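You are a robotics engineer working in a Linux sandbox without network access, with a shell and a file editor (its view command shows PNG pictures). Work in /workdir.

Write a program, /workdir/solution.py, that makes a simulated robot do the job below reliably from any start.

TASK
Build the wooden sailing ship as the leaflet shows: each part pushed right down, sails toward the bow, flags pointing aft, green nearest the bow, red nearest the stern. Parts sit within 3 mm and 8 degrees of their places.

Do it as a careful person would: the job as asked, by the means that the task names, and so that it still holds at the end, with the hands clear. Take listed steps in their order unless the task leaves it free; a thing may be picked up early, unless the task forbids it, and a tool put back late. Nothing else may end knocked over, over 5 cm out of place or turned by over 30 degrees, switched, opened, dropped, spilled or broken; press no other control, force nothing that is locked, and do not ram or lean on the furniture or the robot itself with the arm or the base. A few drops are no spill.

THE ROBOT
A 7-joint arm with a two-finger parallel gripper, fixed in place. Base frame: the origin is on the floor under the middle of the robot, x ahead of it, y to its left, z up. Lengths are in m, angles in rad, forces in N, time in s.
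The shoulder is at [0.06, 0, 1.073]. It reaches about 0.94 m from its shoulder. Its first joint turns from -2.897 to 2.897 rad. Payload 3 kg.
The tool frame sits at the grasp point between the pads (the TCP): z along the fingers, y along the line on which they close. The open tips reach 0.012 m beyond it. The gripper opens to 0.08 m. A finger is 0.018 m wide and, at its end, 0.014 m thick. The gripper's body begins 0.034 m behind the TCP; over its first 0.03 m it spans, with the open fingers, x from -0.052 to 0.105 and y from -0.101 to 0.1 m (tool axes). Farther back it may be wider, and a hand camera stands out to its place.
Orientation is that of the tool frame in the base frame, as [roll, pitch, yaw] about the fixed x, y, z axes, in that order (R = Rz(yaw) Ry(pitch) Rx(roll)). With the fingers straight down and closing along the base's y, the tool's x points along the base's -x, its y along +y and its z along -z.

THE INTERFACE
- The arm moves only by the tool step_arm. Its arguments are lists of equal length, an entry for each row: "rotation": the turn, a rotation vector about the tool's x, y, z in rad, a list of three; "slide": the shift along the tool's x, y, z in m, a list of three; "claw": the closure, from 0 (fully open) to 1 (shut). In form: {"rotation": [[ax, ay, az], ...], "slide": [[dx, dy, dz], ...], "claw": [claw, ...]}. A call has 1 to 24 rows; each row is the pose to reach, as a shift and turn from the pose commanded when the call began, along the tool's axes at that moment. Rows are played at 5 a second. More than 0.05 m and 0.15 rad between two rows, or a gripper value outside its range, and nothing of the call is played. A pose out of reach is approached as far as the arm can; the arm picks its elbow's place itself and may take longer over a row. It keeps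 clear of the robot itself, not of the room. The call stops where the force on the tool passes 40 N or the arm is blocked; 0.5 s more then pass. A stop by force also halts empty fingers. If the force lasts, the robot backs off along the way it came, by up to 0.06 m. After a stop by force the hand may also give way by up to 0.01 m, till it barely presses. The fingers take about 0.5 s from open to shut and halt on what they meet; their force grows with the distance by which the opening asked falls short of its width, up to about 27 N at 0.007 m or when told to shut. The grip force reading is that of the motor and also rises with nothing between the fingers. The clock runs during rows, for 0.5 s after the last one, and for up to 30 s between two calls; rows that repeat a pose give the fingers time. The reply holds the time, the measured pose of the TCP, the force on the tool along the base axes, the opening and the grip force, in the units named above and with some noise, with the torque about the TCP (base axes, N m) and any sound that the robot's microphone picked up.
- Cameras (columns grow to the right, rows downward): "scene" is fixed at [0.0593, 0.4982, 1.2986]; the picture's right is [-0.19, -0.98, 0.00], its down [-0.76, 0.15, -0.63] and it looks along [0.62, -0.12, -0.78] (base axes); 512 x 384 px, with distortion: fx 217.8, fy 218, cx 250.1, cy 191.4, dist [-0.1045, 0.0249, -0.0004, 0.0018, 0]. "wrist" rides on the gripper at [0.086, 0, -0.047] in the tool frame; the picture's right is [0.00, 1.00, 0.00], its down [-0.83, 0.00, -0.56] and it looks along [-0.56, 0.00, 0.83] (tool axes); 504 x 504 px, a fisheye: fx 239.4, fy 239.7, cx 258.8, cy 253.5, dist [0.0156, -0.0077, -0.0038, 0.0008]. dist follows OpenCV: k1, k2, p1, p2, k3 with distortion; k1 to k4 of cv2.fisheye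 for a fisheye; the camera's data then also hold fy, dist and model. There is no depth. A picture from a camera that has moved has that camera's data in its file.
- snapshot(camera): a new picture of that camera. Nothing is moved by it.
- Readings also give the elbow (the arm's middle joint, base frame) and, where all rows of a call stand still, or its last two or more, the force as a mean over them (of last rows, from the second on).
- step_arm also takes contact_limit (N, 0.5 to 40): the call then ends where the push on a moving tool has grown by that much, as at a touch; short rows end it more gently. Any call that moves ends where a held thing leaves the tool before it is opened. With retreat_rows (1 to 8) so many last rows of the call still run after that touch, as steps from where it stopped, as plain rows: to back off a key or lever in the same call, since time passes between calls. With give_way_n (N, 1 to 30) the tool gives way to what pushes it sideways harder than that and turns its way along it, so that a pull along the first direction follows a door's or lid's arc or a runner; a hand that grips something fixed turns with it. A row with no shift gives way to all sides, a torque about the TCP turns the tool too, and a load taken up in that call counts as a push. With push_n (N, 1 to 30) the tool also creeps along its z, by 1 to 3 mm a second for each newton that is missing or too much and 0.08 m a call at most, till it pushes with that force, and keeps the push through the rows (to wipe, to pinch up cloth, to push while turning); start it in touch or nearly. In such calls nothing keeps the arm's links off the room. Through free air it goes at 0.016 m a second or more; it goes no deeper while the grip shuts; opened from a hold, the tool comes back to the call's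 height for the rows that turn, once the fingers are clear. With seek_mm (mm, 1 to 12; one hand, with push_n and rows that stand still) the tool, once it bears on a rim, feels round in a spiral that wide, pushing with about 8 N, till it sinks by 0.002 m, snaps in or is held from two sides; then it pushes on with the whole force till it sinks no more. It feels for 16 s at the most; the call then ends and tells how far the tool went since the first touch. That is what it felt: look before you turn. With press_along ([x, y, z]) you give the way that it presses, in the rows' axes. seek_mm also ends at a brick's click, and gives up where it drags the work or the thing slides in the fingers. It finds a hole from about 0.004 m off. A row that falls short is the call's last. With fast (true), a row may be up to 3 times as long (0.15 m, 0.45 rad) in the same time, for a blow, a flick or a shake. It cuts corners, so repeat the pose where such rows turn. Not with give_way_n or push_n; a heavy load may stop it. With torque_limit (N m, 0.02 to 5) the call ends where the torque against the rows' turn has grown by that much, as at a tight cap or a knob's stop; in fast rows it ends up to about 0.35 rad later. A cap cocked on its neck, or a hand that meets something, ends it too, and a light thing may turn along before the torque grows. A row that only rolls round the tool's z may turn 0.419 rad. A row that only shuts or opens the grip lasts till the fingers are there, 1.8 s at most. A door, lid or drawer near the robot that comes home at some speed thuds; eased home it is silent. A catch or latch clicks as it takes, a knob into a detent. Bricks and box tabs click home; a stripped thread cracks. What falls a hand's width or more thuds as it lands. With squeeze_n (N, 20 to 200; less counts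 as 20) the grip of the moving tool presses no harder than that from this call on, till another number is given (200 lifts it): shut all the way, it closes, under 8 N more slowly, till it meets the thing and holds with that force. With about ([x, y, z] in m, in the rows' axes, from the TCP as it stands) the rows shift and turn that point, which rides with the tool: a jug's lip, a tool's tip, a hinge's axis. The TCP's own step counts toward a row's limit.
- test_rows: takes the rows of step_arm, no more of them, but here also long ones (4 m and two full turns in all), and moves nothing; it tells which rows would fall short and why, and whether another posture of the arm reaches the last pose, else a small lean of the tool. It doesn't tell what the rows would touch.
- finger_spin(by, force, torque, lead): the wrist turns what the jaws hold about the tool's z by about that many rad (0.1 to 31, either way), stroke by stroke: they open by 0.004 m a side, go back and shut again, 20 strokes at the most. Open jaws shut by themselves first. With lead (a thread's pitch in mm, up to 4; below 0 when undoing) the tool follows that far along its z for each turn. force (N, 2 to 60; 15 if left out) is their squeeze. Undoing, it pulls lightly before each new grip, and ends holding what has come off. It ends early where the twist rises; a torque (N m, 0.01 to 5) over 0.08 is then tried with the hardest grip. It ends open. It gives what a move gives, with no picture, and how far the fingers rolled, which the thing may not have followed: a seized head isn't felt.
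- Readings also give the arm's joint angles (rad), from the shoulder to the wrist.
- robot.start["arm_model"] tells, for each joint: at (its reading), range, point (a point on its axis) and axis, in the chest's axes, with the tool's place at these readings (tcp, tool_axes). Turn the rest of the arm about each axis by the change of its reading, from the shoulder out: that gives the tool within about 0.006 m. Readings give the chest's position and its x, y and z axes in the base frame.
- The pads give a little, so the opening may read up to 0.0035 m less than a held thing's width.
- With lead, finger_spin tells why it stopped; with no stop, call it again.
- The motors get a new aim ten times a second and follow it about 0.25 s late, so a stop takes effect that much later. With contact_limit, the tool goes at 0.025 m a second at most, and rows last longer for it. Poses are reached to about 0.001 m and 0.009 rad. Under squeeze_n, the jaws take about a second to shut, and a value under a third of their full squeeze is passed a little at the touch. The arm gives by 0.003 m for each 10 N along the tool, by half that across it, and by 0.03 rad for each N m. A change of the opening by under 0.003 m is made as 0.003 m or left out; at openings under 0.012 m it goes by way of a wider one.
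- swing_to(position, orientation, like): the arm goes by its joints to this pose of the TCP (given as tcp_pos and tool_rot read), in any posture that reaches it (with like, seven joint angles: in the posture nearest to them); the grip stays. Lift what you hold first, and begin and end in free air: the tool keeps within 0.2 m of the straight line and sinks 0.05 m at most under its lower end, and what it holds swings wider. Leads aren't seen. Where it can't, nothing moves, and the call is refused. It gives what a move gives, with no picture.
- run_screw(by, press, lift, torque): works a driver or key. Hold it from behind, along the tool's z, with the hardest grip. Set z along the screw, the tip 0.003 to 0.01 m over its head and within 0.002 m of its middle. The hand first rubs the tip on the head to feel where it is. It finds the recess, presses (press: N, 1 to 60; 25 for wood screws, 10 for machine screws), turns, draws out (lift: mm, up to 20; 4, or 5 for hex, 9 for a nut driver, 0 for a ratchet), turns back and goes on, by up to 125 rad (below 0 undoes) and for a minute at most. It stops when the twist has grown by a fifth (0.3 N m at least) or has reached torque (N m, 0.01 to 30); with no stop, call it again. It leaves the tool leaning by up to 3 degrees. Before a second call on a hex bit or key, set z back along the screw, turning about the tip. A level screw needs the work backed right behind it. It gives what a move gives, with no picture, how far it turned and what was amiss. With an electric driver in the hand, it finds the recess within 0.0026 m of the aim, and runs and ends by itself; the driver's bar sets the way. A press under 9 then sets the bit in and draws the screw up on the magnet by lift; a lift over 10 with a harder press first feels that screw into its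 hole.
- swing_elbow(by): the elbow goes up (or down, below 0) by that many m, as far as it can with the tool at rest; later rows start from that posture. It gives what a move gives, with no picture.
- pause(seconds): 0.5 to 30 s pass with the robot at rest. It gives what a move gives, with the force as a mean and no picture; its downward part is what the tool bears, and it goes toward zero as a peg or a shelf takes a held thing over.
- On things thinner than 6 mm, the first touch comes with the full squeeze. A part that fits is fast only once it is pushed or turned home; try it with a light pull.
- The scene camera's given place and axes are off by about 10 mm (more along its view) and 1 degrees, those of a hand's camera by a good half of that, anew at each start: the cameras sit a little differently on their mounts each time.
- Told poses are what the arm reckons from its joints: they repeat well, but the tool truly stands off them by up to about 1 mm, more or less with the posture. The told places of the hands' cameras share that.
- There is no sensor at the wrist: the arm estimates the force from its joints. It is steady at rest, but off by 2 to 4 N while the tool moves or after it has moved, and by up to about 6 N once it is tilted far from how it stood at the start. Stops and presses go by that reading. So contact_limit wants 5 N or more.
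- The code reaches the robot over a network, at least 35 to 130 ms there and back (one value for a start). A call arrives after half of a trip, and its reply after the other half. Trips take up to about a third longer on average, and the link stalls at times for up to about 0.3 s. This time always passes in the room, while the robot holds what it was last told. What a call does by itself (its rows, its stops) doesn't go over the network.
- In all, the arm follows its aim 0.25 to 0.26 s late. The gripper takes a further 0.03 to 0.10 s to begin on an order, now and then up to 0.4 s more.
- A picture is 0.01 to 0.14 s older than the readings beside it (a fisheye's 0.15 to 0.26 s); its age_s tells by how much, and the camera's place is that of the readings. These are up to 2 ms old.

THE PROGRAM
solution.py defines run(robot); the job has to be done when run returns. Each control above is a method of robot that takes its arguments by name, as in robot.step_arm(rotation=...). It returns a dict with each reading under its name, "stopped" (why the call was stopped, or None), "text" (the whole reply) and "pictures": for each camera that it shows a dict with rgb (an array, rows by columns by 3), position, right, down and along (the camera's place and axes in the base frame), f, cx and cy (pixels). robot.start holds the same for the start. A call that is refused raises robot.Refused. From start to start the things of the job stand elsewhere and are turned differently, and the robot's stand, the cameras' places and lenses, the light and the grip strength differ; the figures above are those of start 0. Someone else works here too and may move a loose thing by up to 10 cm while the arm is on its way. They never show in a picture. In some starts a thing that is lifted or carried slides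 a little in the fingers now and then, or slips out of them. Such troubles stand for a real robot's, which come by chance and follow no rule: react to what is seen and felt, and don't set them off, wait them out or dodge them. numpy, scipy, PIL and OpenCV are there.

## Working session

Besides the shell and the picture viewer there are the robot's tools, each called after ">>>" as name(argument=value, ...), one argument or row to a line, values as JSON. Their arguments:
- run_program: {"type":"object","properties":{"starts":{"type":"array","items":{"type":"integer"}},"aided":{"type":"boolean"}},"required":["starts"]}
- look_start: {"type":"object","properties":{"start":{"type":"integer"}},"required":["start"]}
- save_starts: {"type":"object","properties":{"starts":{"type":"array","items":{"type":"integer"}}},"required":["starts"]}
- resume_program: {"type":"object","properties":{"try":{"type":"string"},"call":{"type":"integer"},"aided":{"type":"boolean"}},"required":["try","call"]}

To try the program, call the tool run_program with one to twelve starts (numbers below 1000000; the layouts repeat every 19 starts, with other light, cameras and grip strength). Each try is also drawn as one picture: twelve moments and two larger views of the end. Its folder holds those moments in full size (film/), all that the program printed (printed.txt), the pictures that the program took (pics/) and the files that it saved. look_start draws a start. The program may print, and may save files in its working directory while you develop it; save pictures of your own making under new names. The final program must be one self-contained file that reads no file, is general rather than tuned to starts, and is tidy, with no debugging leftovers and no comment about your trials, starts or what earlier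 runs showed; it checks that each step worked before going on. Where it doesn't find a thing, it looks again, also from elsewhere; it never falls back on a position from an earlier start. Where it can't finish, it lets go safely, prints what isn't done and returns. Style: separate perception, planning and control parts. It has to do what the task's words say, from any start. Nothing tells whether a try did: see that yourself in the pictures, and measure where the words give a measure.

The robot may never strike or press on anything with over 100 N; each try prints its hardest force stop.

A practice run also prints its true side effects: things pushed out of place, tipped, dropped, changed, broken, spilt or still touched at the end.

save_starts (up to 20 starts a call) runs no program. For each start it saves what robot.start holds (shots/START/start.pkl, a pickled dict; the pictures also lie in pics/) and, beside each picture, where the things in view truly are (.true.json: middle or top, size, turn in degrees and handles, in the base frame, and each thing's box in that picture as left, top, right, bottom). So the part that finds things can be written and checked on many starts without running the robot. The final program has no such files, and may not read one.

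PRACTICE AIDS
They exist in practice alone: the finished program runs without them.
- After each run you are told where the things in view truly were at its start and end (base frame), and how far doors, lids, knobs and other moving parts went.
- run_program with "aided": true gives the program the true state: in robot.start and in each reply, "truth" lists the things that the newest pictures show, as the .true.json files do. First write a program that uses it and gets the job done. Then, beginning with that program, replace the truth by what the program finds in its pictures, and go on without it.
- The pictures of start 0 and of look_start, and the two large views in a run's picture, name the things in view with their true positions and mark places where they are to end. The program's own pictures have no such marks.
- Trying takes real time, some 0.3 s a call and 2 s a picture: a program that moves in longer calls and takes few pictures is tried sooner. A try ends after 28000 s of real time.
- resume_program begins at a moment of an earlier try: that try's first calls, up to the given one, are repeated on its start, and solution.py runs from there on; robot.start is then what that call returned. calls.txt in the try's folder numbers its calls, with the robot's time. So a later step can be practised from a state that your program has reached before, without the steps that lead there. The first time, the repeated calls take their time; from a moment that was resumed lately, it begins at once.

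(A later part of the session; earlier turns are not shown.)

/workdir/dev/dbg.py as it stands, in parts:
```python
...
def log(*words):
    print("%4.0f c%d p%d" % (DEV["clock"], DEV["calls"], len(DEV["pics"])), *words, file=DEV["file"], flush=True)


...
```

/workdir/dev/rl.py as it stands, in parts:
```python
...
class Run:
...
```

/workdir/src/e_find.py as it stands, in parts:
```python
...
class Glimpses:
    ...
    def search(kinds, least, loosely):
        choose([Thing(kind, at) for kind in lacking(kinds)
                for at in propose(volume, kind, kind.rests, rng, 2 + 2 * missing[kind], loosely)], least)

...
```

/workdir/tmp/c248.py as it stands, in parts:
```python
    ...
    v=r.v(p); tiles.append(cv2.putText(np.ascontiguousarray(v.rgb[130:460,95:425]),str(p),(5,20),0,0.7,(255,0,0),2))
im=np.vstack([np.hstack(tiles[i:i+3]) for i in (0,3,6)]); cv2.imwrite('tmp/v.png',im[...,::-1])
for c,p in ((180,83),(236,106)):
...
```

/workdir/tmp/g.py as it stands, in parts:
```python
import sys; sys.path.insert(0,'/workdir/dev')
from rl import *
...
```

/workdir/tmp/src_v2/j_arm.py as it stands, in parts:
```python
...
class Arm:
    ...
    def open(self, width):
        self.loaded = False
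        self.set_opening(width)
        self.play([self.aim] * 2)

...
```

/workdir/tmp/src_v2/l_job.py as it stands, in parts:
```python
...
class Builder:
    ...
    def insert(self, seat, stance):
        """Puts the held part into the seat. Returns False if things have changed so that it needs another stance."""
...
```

>>> run_program(
  starts=[253,254,255,256,257,258,259],
)

```text
start 253: the program ran to its end; ended at 532 s after 306 calls; force stops 0; side effects: none; picture: runs/037_start253/film.png
truly, at the start (base frame, m): ship hull middle [0.675, 0.172, 0.791], turned -89.0 degrees; ship cabin middle [0.551, 0.216, 0.759], turned 78.0 degrees; ship helm middle [0.511, 0.099, 0.759], turned 174.0 degrees; lifeboat middle [0.577, 0.519, 0.748], turned -37.0 degrees; model cannon middle [0.597, 0.034, 0.751], turned 5.0 degrees; model cannon middle [0.778, -0.014, 0.751], turned -59.0 degrees; short mast middle [0.815, 0.472, 0.803], turned -59.0 degrees; large sail middle [0.672, 0.565, 0.784], turned -107.0 degrees; topmast middle [0.498, -0.06, 0.783], turned -96.0 degrees; small sail middle [0.647, -0.117, 0.779], turned -128.0 degrees; red flag middle [0.575, -0.026, 0.758], turned 166.0 degrees; long mast middle [0.79, 0.515, 0.813], turned -59.0 degrees; large sail middle [0.656, 0.512, 0.784], turned -107.0 degrees; topmast middle [0.782, -0.079, 0.783], turned 155.0 degrees; small sail middle [0.613, -0.161, 0.779], turned -128.0 degrees; yellow flag middle [0.471, 0.147, 0.758], turned 113.0 degrees
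truly, at the end (base frame, m): ship hull middle [0.675, 0.172, 0.791], turned -89.0 degrees; ship cabin middle [0.672, 0.366, 0.837], turned -89.0 degrees; ship helm middle [0.511, 0.099, 0.759], turned 174.0 degrees; lifeboat middle [0.577, 0.519, 0.748], turned -37.0 degrees; model cannon middle [0.597, 0.034, 0.751], turned 5.0 degrees; model cannon middle [0.778, -0.014, 0.751], turned -59.0 degrees; short mast middle [0.815, 0.472, 0.803], turned -59.0 degrees; large sail middle [0.672, 0.565, 0.784], turned -107.0 degrees; topmast middle [0.498, -0.06, 0.783], turned -96.0 degrees; small sail middle [0.647, -0.117, 0.779], turned -128.0 degrees; red flag middle [0.575, -0.026, 0.758], turned 166.0 degrees; long mast middle [0.79, 0.515, 0.813], turned -59.0 degrees; large sail middle [0.656, 0.512, 0.784], turned -107.0 degrees; topmast middle [0.782, -0.079, 0.783], turned 155.0 degrees; small sail middle [0.613, -0.161, 0.779], turned -128.0 degrees; yellow flag middle [0.471, 0.147, 0.758], turned 113.0 degrees
Trying again, as the part is gone.
The ship is built.

start 254: the program ran to its end; ended at 308 s after 184 calls; force stops 0; side effects: none; picture: runs/037_start254/film.png
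truly, at the start (base frame, m): ship hull middle [0.534, 0.456, 0.791], turned -45.0 degrees; ship cabin middle [0.649, 0.482, 0.759], turned -47.0 degrees; ship helm middle [0.439, 0.223, 0.759], turned -164.0 degrees; lifeboat middle [0.457, 0.306, 0.748], turned 174.0 degrees; model cannon middle [0.814, 0.445, 0.751], turned 141.0 degrees; model cannon middle [0.375, 0.357, 0.751], turned -177.0 degrees; short mast middle [0.315, 0.728, 0.803], turned -59.0 degrees; large sail middle [0.192, 0.636, 0.784], turned -61.0 degrees; topmast middle [0.603, 0.079, 0.783], turned -131.0 degrees; small sail middle [0.572, 0.205, 0.754], turned -154.0 degrees; red flag middle [0.599, 0.286, 0.758], turned 119.0 degrees; long mast middle [0.289, 0.771, 0.813], turned -59.0 degrees; large sail middle [0.218, 0.588, 0.784], turned -61.0 degrees; topmast middle [0.765, 0.284, 0.783], turned 162.0 degrees; small sail middle [0.649, 0.147, 0.779], turned -53.0 degrees; yellow flag middle [0.386, 0.458, 0.758], turned -30.0 degrees
truly, at the end (base frame, m): ship hull middle [0.534, 0.456, 0.791], turned -45.0 degrees; ship cabin middle [0.407, 0.583, 0.829], turned -45.0 degrees; ship helm middle [0.439, 0.223, 0.759], turned -164.0 degrees; lifeboat middle [0.457, 0.306, 0.748], turned 174.0 degrees; model cannon middle [0.814, 0.445, 0.751], turned 141.0 degrees; model cannon middle [0.375, 0.357, 0.751], turned -177.0 degrees; short mast middle [0.315, 0.728, 0.803], turned -59.0 degrees; large sail middle [0.192, 0.636, 0.784], turned -61.0 degrees; topmast middle [0.603, 0.079, 0.783], turned -131.0 degrees; small sail middle [0.572, 0.205, 0.754], turned -154.0 degrees; red flag middle [0.599, 0.286, 0.758], turned 119.0 degrees; long mast middle [0.289, 0.771, 0.813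], turned -59.0 degrees; large sail middle [0.218, 0.588, 0.784], turned -61.0 degrees; topmast middle [0.765, 0.284, 0.783], turned 162.0 degrees; small sail middle [0.649, 0.147, 0.779], turned -53.0 degrees; yellow flag middle [0.386, 0.458, 0.758], turned -30.0 degrees
The ship is built.

start 255: the program ran to its end; ended at 226 s after 154 calls; force stops 0; side effects: none; picture: runs/037_start255/film.png
truly, at the start (base frame, m): ship hull middle [0.401, 0.473, 0.791], turned -44.0 degrees; ship cabin middle [0.123, 0.453, 0.759], turned 6.0 degrees; ship helm middle [0.315, 0.415, 0.759], turned 164.0 degrees; lifeboat middle [0.214, 0.341, 0.748], turned 113.0 degrees; model cannon middle [0.515, 0.243, 0.751], turned -12.0 degrees; short mast middle [0.161, 0.699, 0.803], turned -43.0 degrees; large sail middle [-0.039, 0.605, 0.784], turned -40.0 degrees; topmast middle [0.689, 0.36, 0.783], turned -105.0 degrees; small sail middle [0.369, 0.215, 0.748], turned 78.0 degrees; red flag middle [0.36, 0.361, 0.758], turned -67.0 degrees; long mast middle [0.124, 0.733, 0.813], turned -43.0 degrees; large sail middle [0.004, 0.57, 0.784], turned -40.0 degrees; topmast middle [0.634, 0.329, 0.783], turned -13.0 degrees; small sail middle [0.476, 0.152, 0.779], turned -45.0 degrees; yellow flag middle [0.231, 0.503, 0.758], turned -61.0 degrees; short mast middle [0.198, 0.665, 0.803], turned -43.0 degrees
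truly, at the end (base frame, m): ship hull middle [0.401, 0.473, 0.791], turned -44.0 degrees; ship cabin middle [0.274, 0.598, 0.829], turned -44.0 degrees; ship helm middle [0.315, 0.415, 0.759], turned 164.0 degrees; lifeboat middle [0.214, 0.341, 0.748], turned 113.0 degrees; model cannon middle [0.515, 0.243, 0.751], turned -12.0 degrees; short mast middle [0.161, 0.699, 0.803], turned -43.0 degrees; large sail middle [-0.039, 0.605, 0.784], turned -40.0 degrees; topmast middle [0.689, 0.36, 0.783], turned -105.0 degrees; small sail middle [0.369, 0.215, 0.748], turned 78.0 degrees; red flag middle [0.36, 0.361, 0.758], turned -67.0 degrees; long mast middle [0.124, 0.733, 0.813], turned -43.0 degrees; large sail middle [0.004, 0.57, 0.784], turned -40.0 degrees; topmast middle [0.634, 0.329, 0.783], turned -13.0 degrees; small sail middle [0.476, 0.152, 0.779], turned -45.0 degrees; yellow flag middle [0.231, 0.503, 0.758], turned -61.0 degrees; short mast middle [0.198, 0.665, 0.803], turned -43.0 degrees
The ship is built.

start 256: the program ran to its end; ended at 449 s after 266 calls; force stops 0; side effects: none; picture: runs/037_start256/film.png
truly, at the start (base frame, m): ship hull middle [0.467, 0.549, 0.791], turned 146.0 degrees; ship cabin middle [0.176, 0.455, 0.759], turned -58.0 degrees; ship helm middle [0.285, 0.566, 0.759], turned 21.0 degrees; lifeboat middle [0.266, 0.335, 0.748], turned 73.0 degrees; model cannon middle [0.52, 0.306, 0.751], turned 93.0 degrees; model cannon middle [0.354, 0.223, 0.751], turned 113.0 degrees; short mast middle [0.197, 0.8, 0.803], turned -75.0 degrees; large sail middle [-0.008, 0.661, 0.761], turned 173.0 degrees; topmast middle [0.325, 0.494, 0.783], turned 12.0 degrees; small sail middle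 [0.42, 0.231, 0.748], turned -111.0 degrees; red flag middle [0.324, 0.292, 0.758], turned -81.0 degrees; long mast middle [0.185, 0.848, 0.813], turned -75.0 degrees; large sail middle [0.088, 0.678, 0.784], turned -34.0 degrees; topmast middle [0.468, 0.129, 0.783], turned -122.0 degrees; small sail middle [0.61, 0.254, 0.748], turned -129.0 degrees; yellow flag middle [0.244, 0.496, 0.758], turned -64.0 degrees
truly, at the end (base frame, m): ship hull middle [0.467, 0.549, 0.791], turned 146.0 degrees; ship cabin middle [0.615, 0.449, 0.829], turned 146.0 degrees; ship helm middle [0.285, 0.566, 0.759], turned 21.0 degrees; lifeboat middle [0.266, 0.335, 0.748], turned 73.0 degrees; model cannon middle [0.52, 0.306, 0.751], turned 93.0 degrees; model cannon middle [0.354, 0.223, 0.751], turned 113.0 degrees; short mast middle [0.197, 0.8, 0.803], turned -75.0 degrees; large sail middle [-0.008, 0.661, 0.761], turned 173.0 degrees; topmast middle [0.325, 0.494, 0.783], turned 12.0 degrees; small sail middle [0.42, 0.231, 0.748], turned -111.0 degrees; red flag middle [0.324, 0.292, 0.758], turned -81.0 degrees; long mast middle [0.185, 0.848, 0.813], turned -75.0 degrees; large sail middle [0.088, 0.678, 0.784], turned -34.0 degrees; topmast middle [0.468, 0.129, 0.783], turned -122.0 degrees; small sail middle [0.61, 0.254, 0.748], turned -129.0 degrees; yellow flag middle [0.244, 0.496, 0.758], turned -64.0 degrees
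Trying again, as the fingers missed the part.
The ship is built.

start 257: the program ran to its end; ended at 449 s after 255 calls; force stops 0; side effects: none; picture: runs/037_start257/film.png
truly, at the start (base frame, m): ship hull middle [0.498, 0.492, 0.791], turned -45.0 degrees; ship cabin middle [0.316, 0.52, 0.759], turned 48.0 degrees; ship helm middle [0.524, 0.276, 0.759], turned 51.0 degrees; lifeboat middle [0.392, 0.313, 0.748], turned 53.0 degrees; model cannon middle [0.548, 0.6, 0.751], turned -178.0 degrees; model cannon middle [0.745, 0.451, 0.751], turned -91.0 degrees; short mast middle [0.429, 0.727, 0.803], turned -50.0 degrees; large sail middle [0.193, 0.655, 0.75], turned 6.0 degrees; topmast middle [0.604, 0.041, 0.783], turned 11.0 degrees; small sail middle [0.459, 0.202, 0.748], turned 61.0 degrees; red flag middle [0.405, 0.41, 0.758], turned -160.0 degrees; long mast middle [0.397, 0.766, 0.813], turned -50.0 degrees; large sail middle [0.132, 0.573, 0.785], turned -56.0 degrees; topmast middle [0.793, 0.388, 0.783], turned 132.0 degrees; small sail middle [0.607, 0.27, 0.748], turned 60.0 degrees; yellow flag middle [0.276, 0.464, 0.758], turned 152.0 degrees
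truly, at the end (base frame, m): ship hull middle [0.498, 0.492, 0.791], turned -45.0 degrees; ship cabin middle [0.372, 0.618, 0.829], turned -44.0 degrees; ship helm middle [0.524, 0.276, 0.759], turned 51.0 degrees; lifeboat middle [0.392, 0.313, 0.748], turned 53.0 degrees; model cannon middle [0.548, 0.6, 0.751], turned -178.0 degrees; model cannon middle [0.745, 0.451, 0.751], turned -91.0 degrees; short mast middle [0.429, 0.727, 0.803], turned -50.0 degrees; large sail middle [0.193, 0.655, 0.75], turned 6.0 degrees; topmast middle [0.604, 0.041, 0.783], turned 11.0 degrees; small sail middle [0.459, 0.202, 0.748], turned 61.0 degrees; red flag middle [0.405, 0.41, 0.758], turned -160.0 degrees; long mast middle [0.397, 0.766, 0.813], turned -50.0 degrees; large sail middle [0.132, 0.573, 0.785], turned -56.0 degrees; topmast middle [0.793, 0.388, 0.783], turned 132.0 degrees; small sail middle [0.607, 0.27, 0.748], turned 60.0 degrees; yellow flag middle [0.276, 0.464, 0.758], turned 152.0 degrees
Trying again, as the fingers missed the part.
The ship is built.

start 258: the program ran to its end; ended at 723 s after 346 calls; force stops 0; side effects: none; picture: runs/037_start258/film.png
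truly, at the start (base frame, m): ship hull middle [0.547, 0.452, 0.791], turned 134.0 degrees; ship cabin middle [0.284, 0.449, 0.759], turned -112.0 degrees; ship helm middle [0.428, 0.237, 0.759], turned 51.0 degrees; lifeboat middle [0.45, 0.361, 0.748], turned 149.0 degrees; model cannon middle [0.433, 0.178, 0.751], turned -52.0 degrees; model cannon middle [0.733, 0.278, 0.751], turned -83.0 degrees; short mast middle [0.245, 0.713, 0.803], turned -76.0 degrees; large sail middle [0.088, 0.643, 0.784], turned -49.0 degrees; topmast middle [0.735, 0.18, 0.783], turned -162.0 degrees; small sail middle [0.533, 0.214, 0.748], turned 108.0 degrees; red flag middle [0.512, 0.333, 0.758], turned -40.0 degrees; long mast middle [0.232, 0.761, 0.813], turned -76.0 degrees; large sail middle [0.124, 0.602, 0.784], turned -49.0 degrees; topmast middle [0.481, 0.088, 0.783], turned 125.0 degrees; small sail middle [0.633, 0.096, 0.779], turned -46.0 degrees; yellow flag middle [0.227, 0.384, 0.758], turned 93.0 degrees
truly, at the end (base frame, m): ship hull middle [0.547, 0.452, 0.791], turned 134.0 degrees; ship cabin middle [0.333, 0.553, 0.757], turned -149.0 degrees; ship helm middle [0.428, 0.237, 0.759], turned 51.0 degrees; lifeboat middle [0.45, 0.361, 0.748], turned 149.0 degrees; model cannon middle [0.433, 0.178, 0.751], turned -52.0 degrees; short mast middle [0.245, 0.713, 0.803], turned -76.0 degrees; large sail middle [0.088, 0.643, 0.784], turned -49.0 degrees; topmast middle [0.735, 0.18, 0.783], turned -162.0 degrees; small sail middle [0.533, 0.214, 0.748], turned 108.0 degrees; red flag middle [0.512, 0.333, 0.758], turned -40.0 degrees; long mast middle [0.232, 0.761, 0.813], turned -76.0 degrees; large sail middle [0.124, 0.602, 0.784], turned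 -49.0 degrees; topmast middle [0.481, 0.088, 0.783], turned 125.0 degrees; small sail middle [0.633, 0.096, 0.779], turned -46.0 degrees; yellow flag middle [0.227, 0.384, 0.758], turned 93.0 degrees; short mast middle [0.257, 0.664, 0.803], turned -76.0 degrees
Stopped, as the practice time is over.
Not fitted: cabin

start 259: the program ran to its end; ended at 540 s after 351 calls; force stops 0; side effects: none; picture: runs/037_start259/film.png
truly, at the start (base frame, m): ship hull middle [0.52, 0.542, 0.791], turned -51.0 degrees; ship cabin middle [0.312, 0.493, 0.759], turned 47.0 degrees; ship helm middle [0.22, 0.476, 0.759], turned 28.0 degrees; lifeboat middle [0.241, 0.652, 0.748], turned 175.0 degrees; model cannon middle [0.501, 0.157, 0.751], turned -49.0 degrees; model cannon middle [0.493, 0.424, 0.751], turned -180.0 degrees; short mast middle [0.312, 0.791, 0.803], turned -33.0 degrees; large sail middle [0.109, 0.762, 0.766], turned 151.0 degrees; topmast middle [0.712, 0.357, 0.783], turned 4.0 degrees; small sail middle [0.488, 0.247, 0.748], turned 107.0 degrees; red flag middle [0.411, 0.471, 0.758], turned -135.0 degrees; long mast middle [0.27, 0.819, 0.813], turned -33.0 degrees; large sail middle [0.156, 0.63, 0.784], turned -35.0 degrees; topmast middle [0.561, 0.094, 0.783], turned -135.0 degrees; small sail middle [0.614, 0.171, 0.779], turned -45.0 degrees; yellow flag middle [0.286, 0.427, 0.758], turned -164.0 degrees
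truly, at the end (base frame, m): ship hull middle [0.519, 0.542, 0.791], turned -51.0 degrees; ship cabin middle [0.408, 0.681, 0.829], turned -51.0 degrees; ship helm middle [0.22, 0.476, 0.759], turned 28.0 degrees; lifeboat middle [0.241, 0.652, 0.748], turned 175.0 degrees; model cannon middle [0.501, 0.157, 0.751], turned -49.0 degrees; model cannon middle [0.493, 0.424, 0.751], turned -180.0 degrees; short mast middle [0.312, 0.791, 0.803], turned -33.0 degrees; large sail middle [0.109, 0.762, 0.766], turned 151.0 degrees; topmast middle [0.712, 0.357, 0.783], turned 4.0 degrees; small sail middle [0.488, 0.247, 0.748], turned 107.0 degrees; red flag middle [0.411, 0.471, 0.758], turned -135.0 degrees; long mast middle [0.27, 0.819, 0.813], turned -33.0 degrees; large sail middle [0.156, 0.63, 0.784], turned -35.0 degrees; topmast middle [0.561, 0.094, 0.783], turned -135.0 degrees; small sail middle [0.614, 0.171, 0.779], turned -45.0 degrees; yellow flag middle [0.286, 0.427, 0.758], turned -164.0 degrees
Trying again, as the part does not go in.
The ship is built.
```

```bash
cd /workdir; for s in 253 258; do echo "== $s"; cut -c1-170 runs/037_start$s/log.txt | grep -v "checkpoint\|hull 0" | tail -n +3| head -110; done
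```

```text
== 253
  82 c66 p32 MOVE cabin@551,215 -> None  8.1 w66 tilt 30
 120 c71 p34   seen 0.69 [-0.1 1.1 0.1|-0.0 0.0 -0.6] 
 124 c74 p35   again 0.66 [0.1 -0.1 -0.0|-0.1 -0.0 0.1]
 128 c77 p36   again 0.67 [0.1 -0.4 0.1|0.1 -0.0 0.5]
 130 c79 p37   pinch 0.79 open 60.0 2 [-0.1 0.7 -0.2|-0.7 0.3 -0.2]
 133 c82 p38   held 0.93 askew [1.8 0.8 -0.4|-0.7 0.2 -0.4] 
 156 c94 p41   laid cabin a-86 r0@510,350 0.54 [-2.0 -0.2 -3.6|0.0 -1.8 90.8] 
 156 c94 p41 MOVE cabin a-86 r0@510,350 -> None  5.9 w54 tilt 3
 156 c94 p41   elbow [-0.466  0.771  0.981  2.255  0.234  0.171 -1.51 ]
 163 c99 p43   seen 0.66 [0.3 3.2 3.4|2.4 4.2 -90.5] 
 163 c99 p43 MOVE cabin a0 r85@509,347 -> None  6.2 w56 tilt 31
 169 c103 p45   seen 0.69 [0.1 -0.6 0.1|-0.2 -0.2 -0.1] 
 173 c106 p46   again 0.74 [0.0 0.0 0.1|-0.1 -0.0 -0.0]
 176 c109 p47   again 0.74 [-0.0 0.2 0.2|-0.0 0.0 0.1]
 178 c111 p48   pinch 0.92 open 55.7 1 [-0.1 0.9 -0.1|0.1 -0.1 -0.1]
 181 c114 p49   held 0.91 square [1.0 0.1 -1.2|-0.0 -0.1 -0.0] 
 193 c117 p50   elbow [ 0.218  1.052 -0.674  1.382  0.438  0.826  1.124]
 204 c127 p52   laid cabin a-175 r13@767,-215 0.30 [-1.0 -1.2 9.6|1.1 4.4 -84.9] 
 204 c127 p52 search [ 0.76875477 -0.21250325  0.75677058]
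 217 c139 p58 found ['cabin a-168 r0@767,-207'] lacking []
 217 c139 p58 SPOILED cabin a-168 r0@767,-207
 217 c139 p58 search [ 0.73532994 -0.27402381  0.7567587 ]
 242 c151 p64 found ['cabin a-168 r0@767,-207'] lacking []
 242 c151 p64 MOVE cabin a-168 r0@767,-207 -> cabin  8.3 w54 tilt 25
 278 c156 p66   seen 0.38 [-0.2 -0.4 0.0|-5.4 -0.8 -179.9] 
 278 c156 p66 MOVE cabin a165 r0@766,-207 -> cabin  8.1 w54 tilt 21
 291 c160 p68   seen 0.33 [-0.0 -0.1 0.3|5.1 0.7 179.8] 
 291 c160 p68   audit cabin a-168 r0@767,-207 0.33 2
 291 c160 p68 MOVE cabin a-168 r0@767,-207 -> cabin  8.3 w54 tilt 24
 291 c160 p68   elbow [-0.88   0.84   0.588  1.669 -0.675  0.454 -2.957]
 304 c165 p70   seen 0.28 [-0.2 0.2 1.3|-5.4 -0.8 -179.8] 
 304 c165 p70 search [ 0.76684343 -0.20701903  0.75670065]
 320 c178 p76 found ['cabin a-168 r0@767,-207'] lacking []
 320 c178 p76 MOVE cabin a-168 r0@767,-207 -> cabin  8.3 w54 tilt 25
 346 c183 p78   seen 0.48 [0.1 -0.3 0.5|-5.5 -0.8 -179.8] 
 346 c183 p78 MOVE cabin a164 r0@766,-207 -> cabin  8.1 w54 tilt 21
 360 c187 p80   seen 0.47 [0.1 0.5 0.7|0.8 -0.8 0.0] 
 364 c190 p81 TROUBLE the part is gone
 364 c190 p81 search [ 0.76545884 -0.20710804  0.75542994]
 380 c204 p87 found ['cabin a-168 r0@767,-207'] lacking []
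 380 c204 p87 MOVE cabin a-168 r0@767,-207 -> cabin  8.9 w65 tilt 15
 401 c208 p89   seen 0.52 [-1.1 -0.0 0.5|0.0 0.4 0.3] 
 405 c211 p90   again 0.54 [0.3 0.0 -0.5|0.0 0.1 -0.2]
 408 c214 p91   again 0.53 [0.0 -0.0 -0.0|-0.1 0.0 -0.1]
 410 c216 p92   pinch 0.53 open 54.0 2 [-2.4 1.2 0.2|-1.7 -0.5 -8.1]
 413 c219 p93   held 0.81 square [-1.2 0.8 0.1|-1.7 -0.8 -8.3] 
 444 c232 p96   laid cabin a-85 r0@512,276 0.67 [-0.1 0.5 0.2|-0.1 0.4 0.0] 
 444 c232 p96 MOVE cabin a-85 r0@512,276 -> cabin direct 3.2 w58 tilt 41
 451 c236 p98   seen 0.79 [0.5 0.3 -0.4|0.4 -0.4 0.0] 
 455 c239 p99   again 0.77 [-0.1 -0.1 -0.1|-0.1 0.0 0.1]
 458 c242 p100   again 0.74 [0.4 -0.1 0.5|-0.2 0.0 0.1]
 460 c244 p101   pinch 0.93 open 57.6 1 [-0.0 1.0 1.2|-0.2 0.2 -0.2]
 463 c247 p102   held 0.40 square [0.9 0.3 0.2|0.1 0.2 0.0] 
 474 c253 p104   base 0.40 [-0.5 -0.1 -0.2|0.0 -0.0 -0.2] held 0.24 
 476 c256 p105   base 0.43 [-0.5 0.0 0.1|0.0 0.0 -0.1] held 0.35 
 481 c260 p105   press 6 short 4.0 [0.9 0.2] [-0.7 -0.3] [0.3 0.1] [ 0.1 -0.2] [0.3, -2.1, 0.4]
 482 c261 p105   press 14 short 3.6 [ 0.2 -0.1] [0.4, -2.3, 0.2]
 485 c264 p106   base 0.41 [-0.5 -0.1 0.0|-0.0 -0.0 -0.1] held 0.37 
 489 c268 p106   press 6 short 3.9 [0.5 0.4] [0.3 0.2] [0.4 0.1] [0.4 0. ] [1.4, -2.5, 1.2]
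 491 c269 p106   press 14 short 3.8 [0.4 0.1] [1.7, -2.6, 1.1]
 493 c272 p107   base 0.40 [-0.5 -0.0 -0.0|0.0 -0.0 -0.1] held 0.37 
 498 c276 p107   press 6 short 3.9 [1.4 1.1] [ 0.1 -0.1] [ 0.  -0.2] [-0.1 -0.1] [1.2, -2.8, 2.1]
 499 c277 p107   press 14 short 3.9 [-0.  -0.1] [1.2, -2.6, 2.4]
 501 c280 p108   base 0.41 [-0.5 -0.1 -0.0|-0.0 -0.0 -0.1] held 0.36 
 506 c284 p108   press 6 short 3.8 [0.5 0.1] [0.4 0.3] [0.5 0.3] [1.  0.1] [0.1, -1.7, 1.5]
 508 c285 p108   press 14 short 2.9 [ 1.1 -0.1] [0.3, -1.5, 1.4]
 515 c293 p110   SEATED cabin
 515 c293 p110   sits cabin@671,350 0.31 2 [-4.4 -0.7 6.3|0.0 1.6 -0.8] 
 529 c305 p116   sits cabin@671,351 0.26 3 [-1.3 1.9 5.3|2.2 4.7 2.9] 
== 258
  80 c66 p32 found 23 lacking []
  80 c66 p32 MOVE cabin@286,449 -> None  7.6 w61 tilt 15
 115 c70 p34   seen 0.61 [-0.8 0.3 -0.5|0.2 -0.0 -0.1] 
 119 c73 p35   again 0.61 [0.1 -0.1 0.3|-0.0 -0.1 0.0]
 122 c76 p36   again 0.59 [0.2 -0.2 0.3|-0.1 0.0 0.0]
 123 c78 p37   pinch 0.75 open 57.8 1 [-0.8 -0.1 -0.7|-0.5 0.0 -1.8]
 127 c81 p38   held 0.87 square [-0.2 0.4 -0.8|-0.8 0.1 -1.8] 
 149 c93 p41   laid cabin a-86 r0@386,294 0.47 [-0.2 -0.1 -2.0|-1.5 0.0 -0.1] 
 149 c93 p41 search [0.38416524 0.29372904 0.76921889]
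 166 c106 p47 found ['cabin a-85 r0@386,294'] lacking []
 166 c106 p47 MOVE cabin a-85 r0@386,294 -> None  5.9 w54 tilt 4
 174 c110 p49   seen 0.63 [-0.8 0.0 -0.2|0.3 0.1 -0.0] 
 178 c113 p50   again 0.60 [0.5 0.0 0.1|0.1 -0.1 0.0]
 181 c116 p51   again 0.59 [0.1 0.2 0.1|-0.1 0.2 -0.1]
 183 c118 p52   pinch 0.81 open 53.9 1 [0.0 -0.1 -0.1|0.2 -0.1 -0.1]
 186 c121 p53   held 0.77 square [0.2 -0.1 0.2|-0.2 0.2 0.0] 
 209 c124 p54   audit yellow flag@228,384 0.00 1
 209 c124 p54 search [0.22813088 0.38439111 0.75747174]
 223 c136 p60 found ['yellow flag@228,384'] lacking ['cabin']
 257 c138 p61   audit yellow flag@228,384 0.00 1
 257 c138 p61 search [0.22807378 0.38424513 0.75769234]
 271 c150 p67 found ['yellow flag@228,384'] lacking ['cabin']
 305 c152 p68   audit yellow flag@228,384 0.05 1
 305 c152 p68 search [0.22797929 0.38425882 0.75776419]
 318 c164 p74 found ['yellow flag@228,384'] lacking ['cabin']
 351 c174 p76   laid cabin a-85 r0@403,436 0.66 [-0.3 0.1 0.0|0.4 0.3 0.1] 
 351 c174 p76 MOVE cabin a-85 r0@403,436 -> None  7.7 w54 tilt 40
 357 c178 p78   seen 0.56 [0.5 -0.2 0.5|-0.1 0.2 -0.1] 
 361 c181 p79   again 0.63 [-0.3 -0.1 0.1|0.0 0.2 0.0]
 364 c184 p80   again 0.66 [-0.1 0.1 0.2|0.0 0.0 0.0]
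 366 c186 p81   pinch 0.96 open 53.9 1 [-0.1 0.2 -0.1|-0.0 -0.0 -0.1]
 369 c189 p82   held 0.95 square [-0.6 -0.0 -0.1|0.0 0.3 0.0] 
 391 c202 p85   laid cabin a-168 r0@333,552 0.29 [-5.9 1.4 -2.2|0.1 -0.1 -0.7] 
 391 c202 p85 search [0.32801298 0.54809363 0.75677058]
 403 c214 p91 found ['cabin a-168 r0@334,553'] lacking []
 403 c214 p91 SPOILED cabin a-168 r0@334,553
 403 c214 p91 search [0.3135189  0.5953431  0.75649167]
 424 c226 p97 found ['cabin a169 r0@334,553'] lacking []
 424 c226 p97 MOVE cabin a169 r0@334,553 -> cabin  7.3 w54 tilt 25
 454 c231 p99   seen 0.21 [0.2 0.3 -0.2|0.8 -2.1 0.1] 
 454 c231 p99 search [0.33435536 0.5531639  0.75625419]
 468 c244 p105 found ['cabin a168 r0@334,553'] lacking []
 468 c244 p105 MOVE cabin a168 r0@334,553 -> cabin  7.3 w54 tilt 24
 493 c249 p107   seen 0.24 [-0.3 -0.4 -0.1|-0.2 0.3 180.0] 
 493 c249 p107 search [0.33423044 0.55296867 0.75596186]
 508 c262 p113 found ['cabin a-168 r0@334,553'] lacking []
 508 c262 p113 MOVE cabin a-168 r0@334,553 -> cabin  7.9 w54 tilt 24
 537 c267 p115   seen 0.12 [-6.8 1.0 1.7|0.5 -2.6 179.8] 
 537 c267 p115 search [0.33415149 0.55312715 0.75636919]
 552 c280 p121 found ['cabin a168 r0@334,553'] lacking []
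 552 c280 p121 MOVE cabin a168 r0@334,553 -> cabin  7.3 w54 tilt 25
 581 c285 p123   seen 0.26 [0.4 0.2 0.0|0.7 -2.2 -0.1] 
 581 c285 p123 search [0.33436584 0.55311921 0.75704294]
 581 c285 p123   elbow [ 0.51   0.642  0.693  1.993 -1.307  0.611 -1.536]
 597 c299 p129 found ['cabin a-168 r0@334,553'] lacking []
 597 c299 p129 MOVE cabin a-168 r0@334,553 -> cabin  7.9 w54 tilt 24
 625 c304 p131   seen 0.26 [-0.0 0.2 0.5|0.1 0.4 0.1] 
 625 c304 p131 search [0.33412736 0.55313517 0.75671535]
 640 c317 p137 found ['cabin a168 r0@334,553'] lacking []
 640 c317 p137 MOVE cabin a168 r0@334,553 -> cabin  7.3 w54 tilt 24
 667 c322 p139   seen 0.37 [-0.0 0.0 -0.3|-0.6 -0.4 180.0] 
 667 c322 p139   audit cabin a-168 r0@334,553 0.34 2
 667 c322 p139 MOVE cabin a-168 r0@334,553 -> cabin  7.8 w54 tilt 24
 676 c326 p141   seen 0.29 [-0.2 0.2 -0.1|0.0 -0.0 -0.2] 
 676 c326 p141 search [0.33404034 0.55304216 0.75658197]
 691 c339 p147 found ['cabin a-168 r0@334,553'] lacking []
 691 c339 p147 MOVE cabin a-168 r0@334,553 -> cabin  7.9 w54 tilt 24
 716 c344 p149   seen 0.22 [-1.3 -0.4 -6.6|1.7 2.6 89.7] 
```

```bash
cd /workdir; for s in 254 255 256 257 259; do echo "== $s"; cut -c1-150 runs/037_start$s/log.txt | grep -v "checkpoint\|hull 0\|again\|base" | sed -n '/SPOILED/,$p' | head -60; done
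```

```text
== 254
 214 c122 p50 SPOILED cabin a-86 r0@495,197
 214 c122 p50 search [0.4667172  0.22232106 0.76903839]
 228 c134 p56 found ['cabin a-85 r0@495,197'] lacking []
 228 c134 p56 MOVE cabin a-85 r0@495,197 -> cabin direct 2.8 w58 tilt 41
 253 c138 p58   seen 0.74 [0.6 0.1 0.1|0.0 -0.4 0.1] 
 253 c138 p58   audit cannon@376,358 0.31 2
 262 c146 p61   pinch 0.91 open 57.5 1 [-0.1 -0.3 0.0|-0.0 0.0 -0.1]
 265 c149 p62   held 0.87 square [-0.8 0.3 0.2|-0.0 0.4 0.0] 
 282 c162 p65   press 6 short 5.6 [ 0.  -0.6] [0.1 0.7] [0.3 0.4] [-0.1 -0.2] [2.5, 0.7, -1.1]
 283 c163 p65   press 14 short -1.0 [-0.1 -0.3] [1.9, 1.7, -1.4]
 291 c171 p67   SEATED cabin
 291 c171 p67   sits cabin@408,583 0.56 2 [-1.8 0.2 -0.2|0.2 -0.4 0.0] 
 304 c183 p73   sits cabin@408,583 0.67 4 [-1.2 0.7 -1.2|0.1 -0.1 0.3] 
== 255
 149 c93 p41 SPOILED cabin a-86 r0@194,428
 149 c93 p41 search [0.20792968 0.40441249 0.76898853]
 162 c105 p47 found ['cabin a-85 r0@194,428'] lacking ['cannon']
 162 c105 p47 MOVE cabin a-85 r0@194,428 -> cabin direct 3.6 w58 tilt 41
 175 c109 p49   seen 0.78 [0.7 0.2 -0.7|-0.1 -0.2 -0.1] 
 183 c117 p52   pinch 0.93 open 57.5 1 [-0.8 0.1 0.2|0.1 0.1 0.3]
 186 c120 p53   held 0.89 square [-1.2 -0.1 -0.6|-0.0 -0.1 0.0] 
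 201 c132 p56   press 6 short -0.5 [ 0.6 -1.4] [0.3 0.4] [0.1 0.5] [-0.4 -0.4] [-1.6, -1.9, 2.7]
 203 c133 p56   press 14 short -0.7 [-0.3 -0.3] [-2.4, -0.8, 1.4]
 210 c141 p58   SEATED cabin
 210 c141 p58   sits cabin@275,598 0.76 2 [0.2 1.0 0.3|0.9 0.1 0.4] 
 224 c153 p64   sits cabin@275,598 0.72 3 [-0.3 0.3 -0.5|0.4 0.0 -0.1] 
== 256
 288 c174 p69 SPOILED cabin a-168 r0@701,292
 288 c174 p69 search [0.71109266 0.30231064 0.75640159]
 301 c186 p75 found ['cabin a-168 r0@701,291'] lacking []
 301 c186 p75 MOVE cabin a-168 r0@701,291 -> cabin  7.9 w54 tilt 25
 330 c190 p77   seen 0.42 [-1.5 -0.9 -0.5|3.9 4.4 179.0] 
 330 c190 p77 MOVE cabin a166 r-2@701,292 -> cabin  7.3 w54 tilt 22
 348 c195 p79   seen 0.52 [0.4 -1.0 1.4|-2.8 -2.5 1.3] 
 356 c203 p82   pinch 0.87 open 53.8 1 [0.0 0.0 0.0|0.3 0.0 0.1]
 359 c206 p83   held 0.91 square [-0.4 0.7 -0.5|-0.1 -0.2 0.1] 
 392 c218 p86   laid cabin a-85 r0@180,497 0.77 [-0.5 1.4 0.9|-0.7 0.1 180.0] 
 392 c218 p86 MOVE cabin a-85 r0@180,497 -> cabin direct 5.5 w58 tilt 32
 400 c222 p88   seen 0.79 [-0.4 0.4 -0.4|0.4 -0.3 0.0] 
 408 c230 p91   pinch 0.95 open 57.6 1 [-0.1 0.3 0.2|0.1 0.1 0.1]
 412 c233 p92   held 0.85 square [-0.7 0.6 -0.8|0.0 -0.1 0.0] 
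 424 c244 p95   press 6 short 5.4 [-0.3  0.1] [-0.6 -0.4] [-0.5 -0.3] [-0.4 -0.7] [-0.3, -2.1, -0.4]
 426 c245 p95   press 14 short -1.2 [-0.2 -0.2] [0.7, -1.5, 2.3]
 433 c253 p97   SEATED cabin
 433 c253 p97   sits cabin@615,449 0.77 2 [-1.6 -0.3 0.9|-0.0 2.1 0.0] 
 446 c265 p103   sits cabin@615,449 0.85 4 [0.1 -0.6 -0.9|0.5 -0.5 -0.5] 
== 257
 283 c162 p68 SPOILED cabin a-85 r0@509,347
 283 c162 p68 search [0.55889174 0.34285847 0.76881551]
 299 c174 p74 found ['cabin a-85 r0@509,347'] lacking []
 299 c174 p74 MOVE cabin a-85 r0@509,347 -> cabin  6.8 w48 tilt 15
 330 c178 p76   seen 0.76 [0.2 0.4 0.1|0.3 0.1 0.0] 
 340 c186 p79   pinch 0.15 open 38.4 1 [-0.9 1.0 1.9|-1.3 -4.6 0.9]
 344 c189 p80   held 0.83 askew [-1.4 1.7 1.7|-1.4 -4.8 0.9] 
 381 c202 p83   laid cabin a-85 r0@332,406 0.75 [0.4 -1.6 -6.2|0.9 0.5 0.0] 
 381 c202 p83 MOVE cabin a-85 r0@332,406 -> cabin direct 3.2 w58 tilt 50
 388 c206 p85   seen 0.79 [0.5 -0.2 -0.2|0.3 -0.4 -0.2] 
 388 c206 p85 MOVE cabin a-85 r0@333,406 -> cabin direct 3.3 w58 tilt 41
 393 c210 p87   seen 0.81 [0.0 0.1 -0.3|0.1 0.1 0.0] 
 402 c218 p90   pinch 0.97 open 57.8 1 [0.0 0.3 0.0|0.1 -0.2 0.3]
 406 c221 p91   held 0.93 square [-0.1 0.3 -0.3|-0.0 -0.2 0.1] 
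 422 c233 p94   press 6 short 0.1 [ 0.3 -0.6] [-0.5  0.2] [0.4 0.2] [0.6 0.4] [1.5, 1.8, -1.6]
 423 c234 p94   press 14 short 0.0 [0.5 0.4] [0.0, 3.0, -0.8]
 432 c242 p96   SEATED cabin
 432 c242 p96   sits cabin@373,619 0.84 2 [0.1 -1.7 0.1|-0.1 0.3 0.3] 
 445 c254 p102   sits cabin@372,618 0.84 4 [-0.7 0.3 -0.9|-0.4 0.1 0.8] 
== 259
 248 c144 p60 SPOILED cabin a-168 r0@742,255
 248 c144 p60 search [0.7317448  0.25141644 0.75645928]
 273 c156 p66 found ['cabin a-168 r0@742,255'] lacking []
 273 c156 p66 MOVE cabin a-168 r0@742,255 -> cabin  7.9 w54 tilt 25
 304 c160 p68   seen 0.55 [0.1 -0.5 0.3|-0.7 2.4 179.6] 
 304 c160 p68 MOVE cabin a168 r-1@742,255 -> cabin  10.5 w54 tilt 25
 317 c164 p70   seen 0.58 [-0.3 -0.4 0.3|-1.0 0.7 0.6] 
 326 c172 p73   pinch 0.95 open 53.6 1 [-0.0 -0.4 -0.2|0.4 0.4 0.3]
 329 c175 p74   held 0.91 square [0.0 0.6 -0.2|0.1 0.6 -0.1] 
 346 c178 p75   elbow [ 0.244  0.641  0.784  2.253  0.981  0.262 -2.166]
 358 c189 p77   laid cabin a-85 r0@317,496 0.65 [0.3 0.2 0.8|0.2 -1.2 -179.9] 
 358 c189 p77 MOVE cabin a-85 r0@317,496 -> cabin direct 5.8 w58 tilt 50
 369 c193 p79   seen 0.63 [-0.4 0.4 -1.0|-0.3 -0.1 -0.1] 
 378 c201 p82   pinch 0.84 open 57.3 1 [-0.2 -0.7 -0.1|-0.2 0.1 0.3]
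 381 c204 p83   held 0.89 square [0.3 0.5 0.3|0.3 0.3 -0.2] 
 395 c215 p86   press 6 short 9.2 [ 1.  -0.6] [-0.7 -0.3] [-0.5 -0.3] [-0.5 -0.4] [-0.7, 0.0, -0.4]
 401 c222 p87   press 6 short 9.0 [-0.4 -0.2] [-0.3 -0.3] [-0.  0.] [-0.1  0.1] [-0.8, -0.2, 0.3]
 408 c229 p88   press 6 short 9.1 [-0.5 -0.7] [ 0.6 -0.1] [0.4 0.3] [ 1.  -0.4] [-0.6, -0.2, -0.7]
 414 c236 p89   press 6 short 9.1 [ 0.  -0.7] [ 0.  -0.8] [0.4 0.2] [0.6 0. ] [-0.6, -0.2, -0.9]
 421 c243 p90   press 6 short 9.1 [ 0.5 -1.2] [-0.1 -0.2] [-0.3 -0.1] [ 0.1 -0.4] [-1.4, 0.1, -1.2]
 428 c250 p91   press 6 short 10.8 [-0.4 -1. ] [ 0.3 -0.1] [ 0.4 -0. ] [ 0.6 -0.3] [-1.2, 0.0, -0.9]
 434 c257 p92   press 6 short 10.0 [-0. -1.] [-0.1  0.2] [ 0.3 -0.1] [ 0.1 -0.1] [-1.8, -0.2, -1.5]
 441 c264 p93   press 6 short 9.9 [ 0.8 -1. ] [-0.1 -0.1] [-0.3  0.2] [-0.3  0.5] [-0.2, 0.1, -1.4]
 443 c266 p93 TROUBLE the part does not go in
 463 c279 p96   laid cabin@361,396 0.73 [-1.4 -0.5 -0.3|-0.1 0.0 -0.3] 
 463 c279 p96 MOVE cabin@361,396 -> cabin direct 0.1 w58 tilt 0
 468 c283 p98   seen 0.68 [-0.0 0.5 -0.6|-0.0 0.0 0.2] 
 477 c291 p101   pinch 0.89 open 57.0 1 [0.1 0.7 0.0|-0.1 0.0 0.1]
 480 c294 p102   held 0.84 square [0.0 0.8 0.1|0.1 0.2 -0.1] 
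 492 c305 p105   press 6 short 5.8 [ 0.2 -1.3] [ 0.1 -0.1] [ 0.2 -0. ] [ 0.5 -0.3] [-0.8, -0.7, -0.6]
 493 c306 p105   press 14 short 5.4 [ 0.4 -0.4] [-1.3, -0.9, 0.0]
 500 c313 p106   press 6 short 7.3 [-0.  -0.5] [ 0.5 -0.6] [-0.4  0.2] [-0.3  0.3] [0.4, -1.0, -0.3]
 501 c314 p106   press 14 short 7.2 [-0.3  0.5] [-0.1, -1.4, 0.9]
 508 c321 p107   press 6 short 7.3 [-0.5 -1. ] [ 0.1 -0.3] [-0.6  0.5] [0.3 0.1] [-0.9, -1.5, -0.7]
 509 c322 p107   press 14 short 7.3 [0.9 0.5] [0.0, -0.7, 0.0]
 516 c329 p108   press 6 short -0.6 [ 0.3 -0.3] [-0.1 -0. ] [-0.2 -0.3] [-0.2 -0.2] [-0.7, -0.5, -0.9]
 517 c330 p108   press 14 short -0.7 [-0.1 -0. ] [-0.7, -1.2, 0.0]
 525 c338 p110   SEATED cabin
 525 c338 p110   sits cabin@407,682 0.81 2 [0.0 0.2 -0.6|-0.3 -0.0 0.2] 
 537 c350 p116   sits cabin@407,682 0.82 4 [0.5 0.4 -0.0|0.8 -0.4 -0.6] 
```

```bash
cd /workdir; cat > tmp/c253.py <<'E'
import sys; sys.path.insert(0,'/workdir/dev')
from rl import *
r=Run(37,253)
tiles=[]
for p in (100,101,102,103,105,108,109,110,113):
    v=r.v(p); tiles.append(cv2.putText(np.ascontiguousarray(v.rgb[100:480,70:450]),str(p),(5,20),0,0.7,(255,0,0),2))
im=np.vstack([np.hstack(tiles[i:i+3]) for i in (0,3,6)]); cv2.imwrite('tmp/v.png',im[...,::-1])
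E
python tmp/c253.py; cat > tmp/sits.py <<'E'
import glob,re,collections,numpy as np
d=collections.defaultdict(list); h=collections.defaultdict(list)
for f in glob.glob('/workdir/runs/03[0-4]_*/log.txt')+glob.glob('/workdir/runs/02[5-9]_*/log.txt'):
    for l in open(f):
        m=re.search(r'sits ([a-z ]+?)( a-?\d+ r-?\d+)?@\S+ (\d\.\d\d) (\d)',l)
        if m: d[m[1]].append(float(m[3]))
for k,v in d.items(): print(k,len(v),np.percentile(v,[0,1,2,5,10,25,50]).round(2))
E
python tmp/sits.py
```

```text
cabin 52 [0.54 0.57 0.59 0.65 0.65 0.7  0.74]
lifeboat 181 [0.4  0.41 0.42 0.46 0.48 0.55 0.6 ]
helm 132 [0.21 0.24 0.28 0.3  0.33 0.35 0.41]
cannon 262 [0.26 0.32 0.33 0.41 0.43 0.48 0.54]
short mast 168 [0.46 0.49 0.51 0.53 0.56 0.59 0.64]
long mast 57 [0.53 0.55 0.56 0.59 0.6  0.63 0.66]
large sail 214 [0.49 0.56 0.57 0.61 0.65 0.72 0.8 ]
topmast 139 [0.48 0.5  0.55 0.57 0.6  0.65 0.68]
small sail 211 [0.27 0.37 0.43 0.49 0.54 0.6  0.69]
green flag 72 [0.42 0.44 0.48 0.53 0.55 0.58 0.63]
yellow flag 67 [0.47 0.48 0.48 0.54 0.57 0.62 0.66]
red flag 68 [0.39 0.42 0.44 0.47 0.49 0.63 0.7 ]
```

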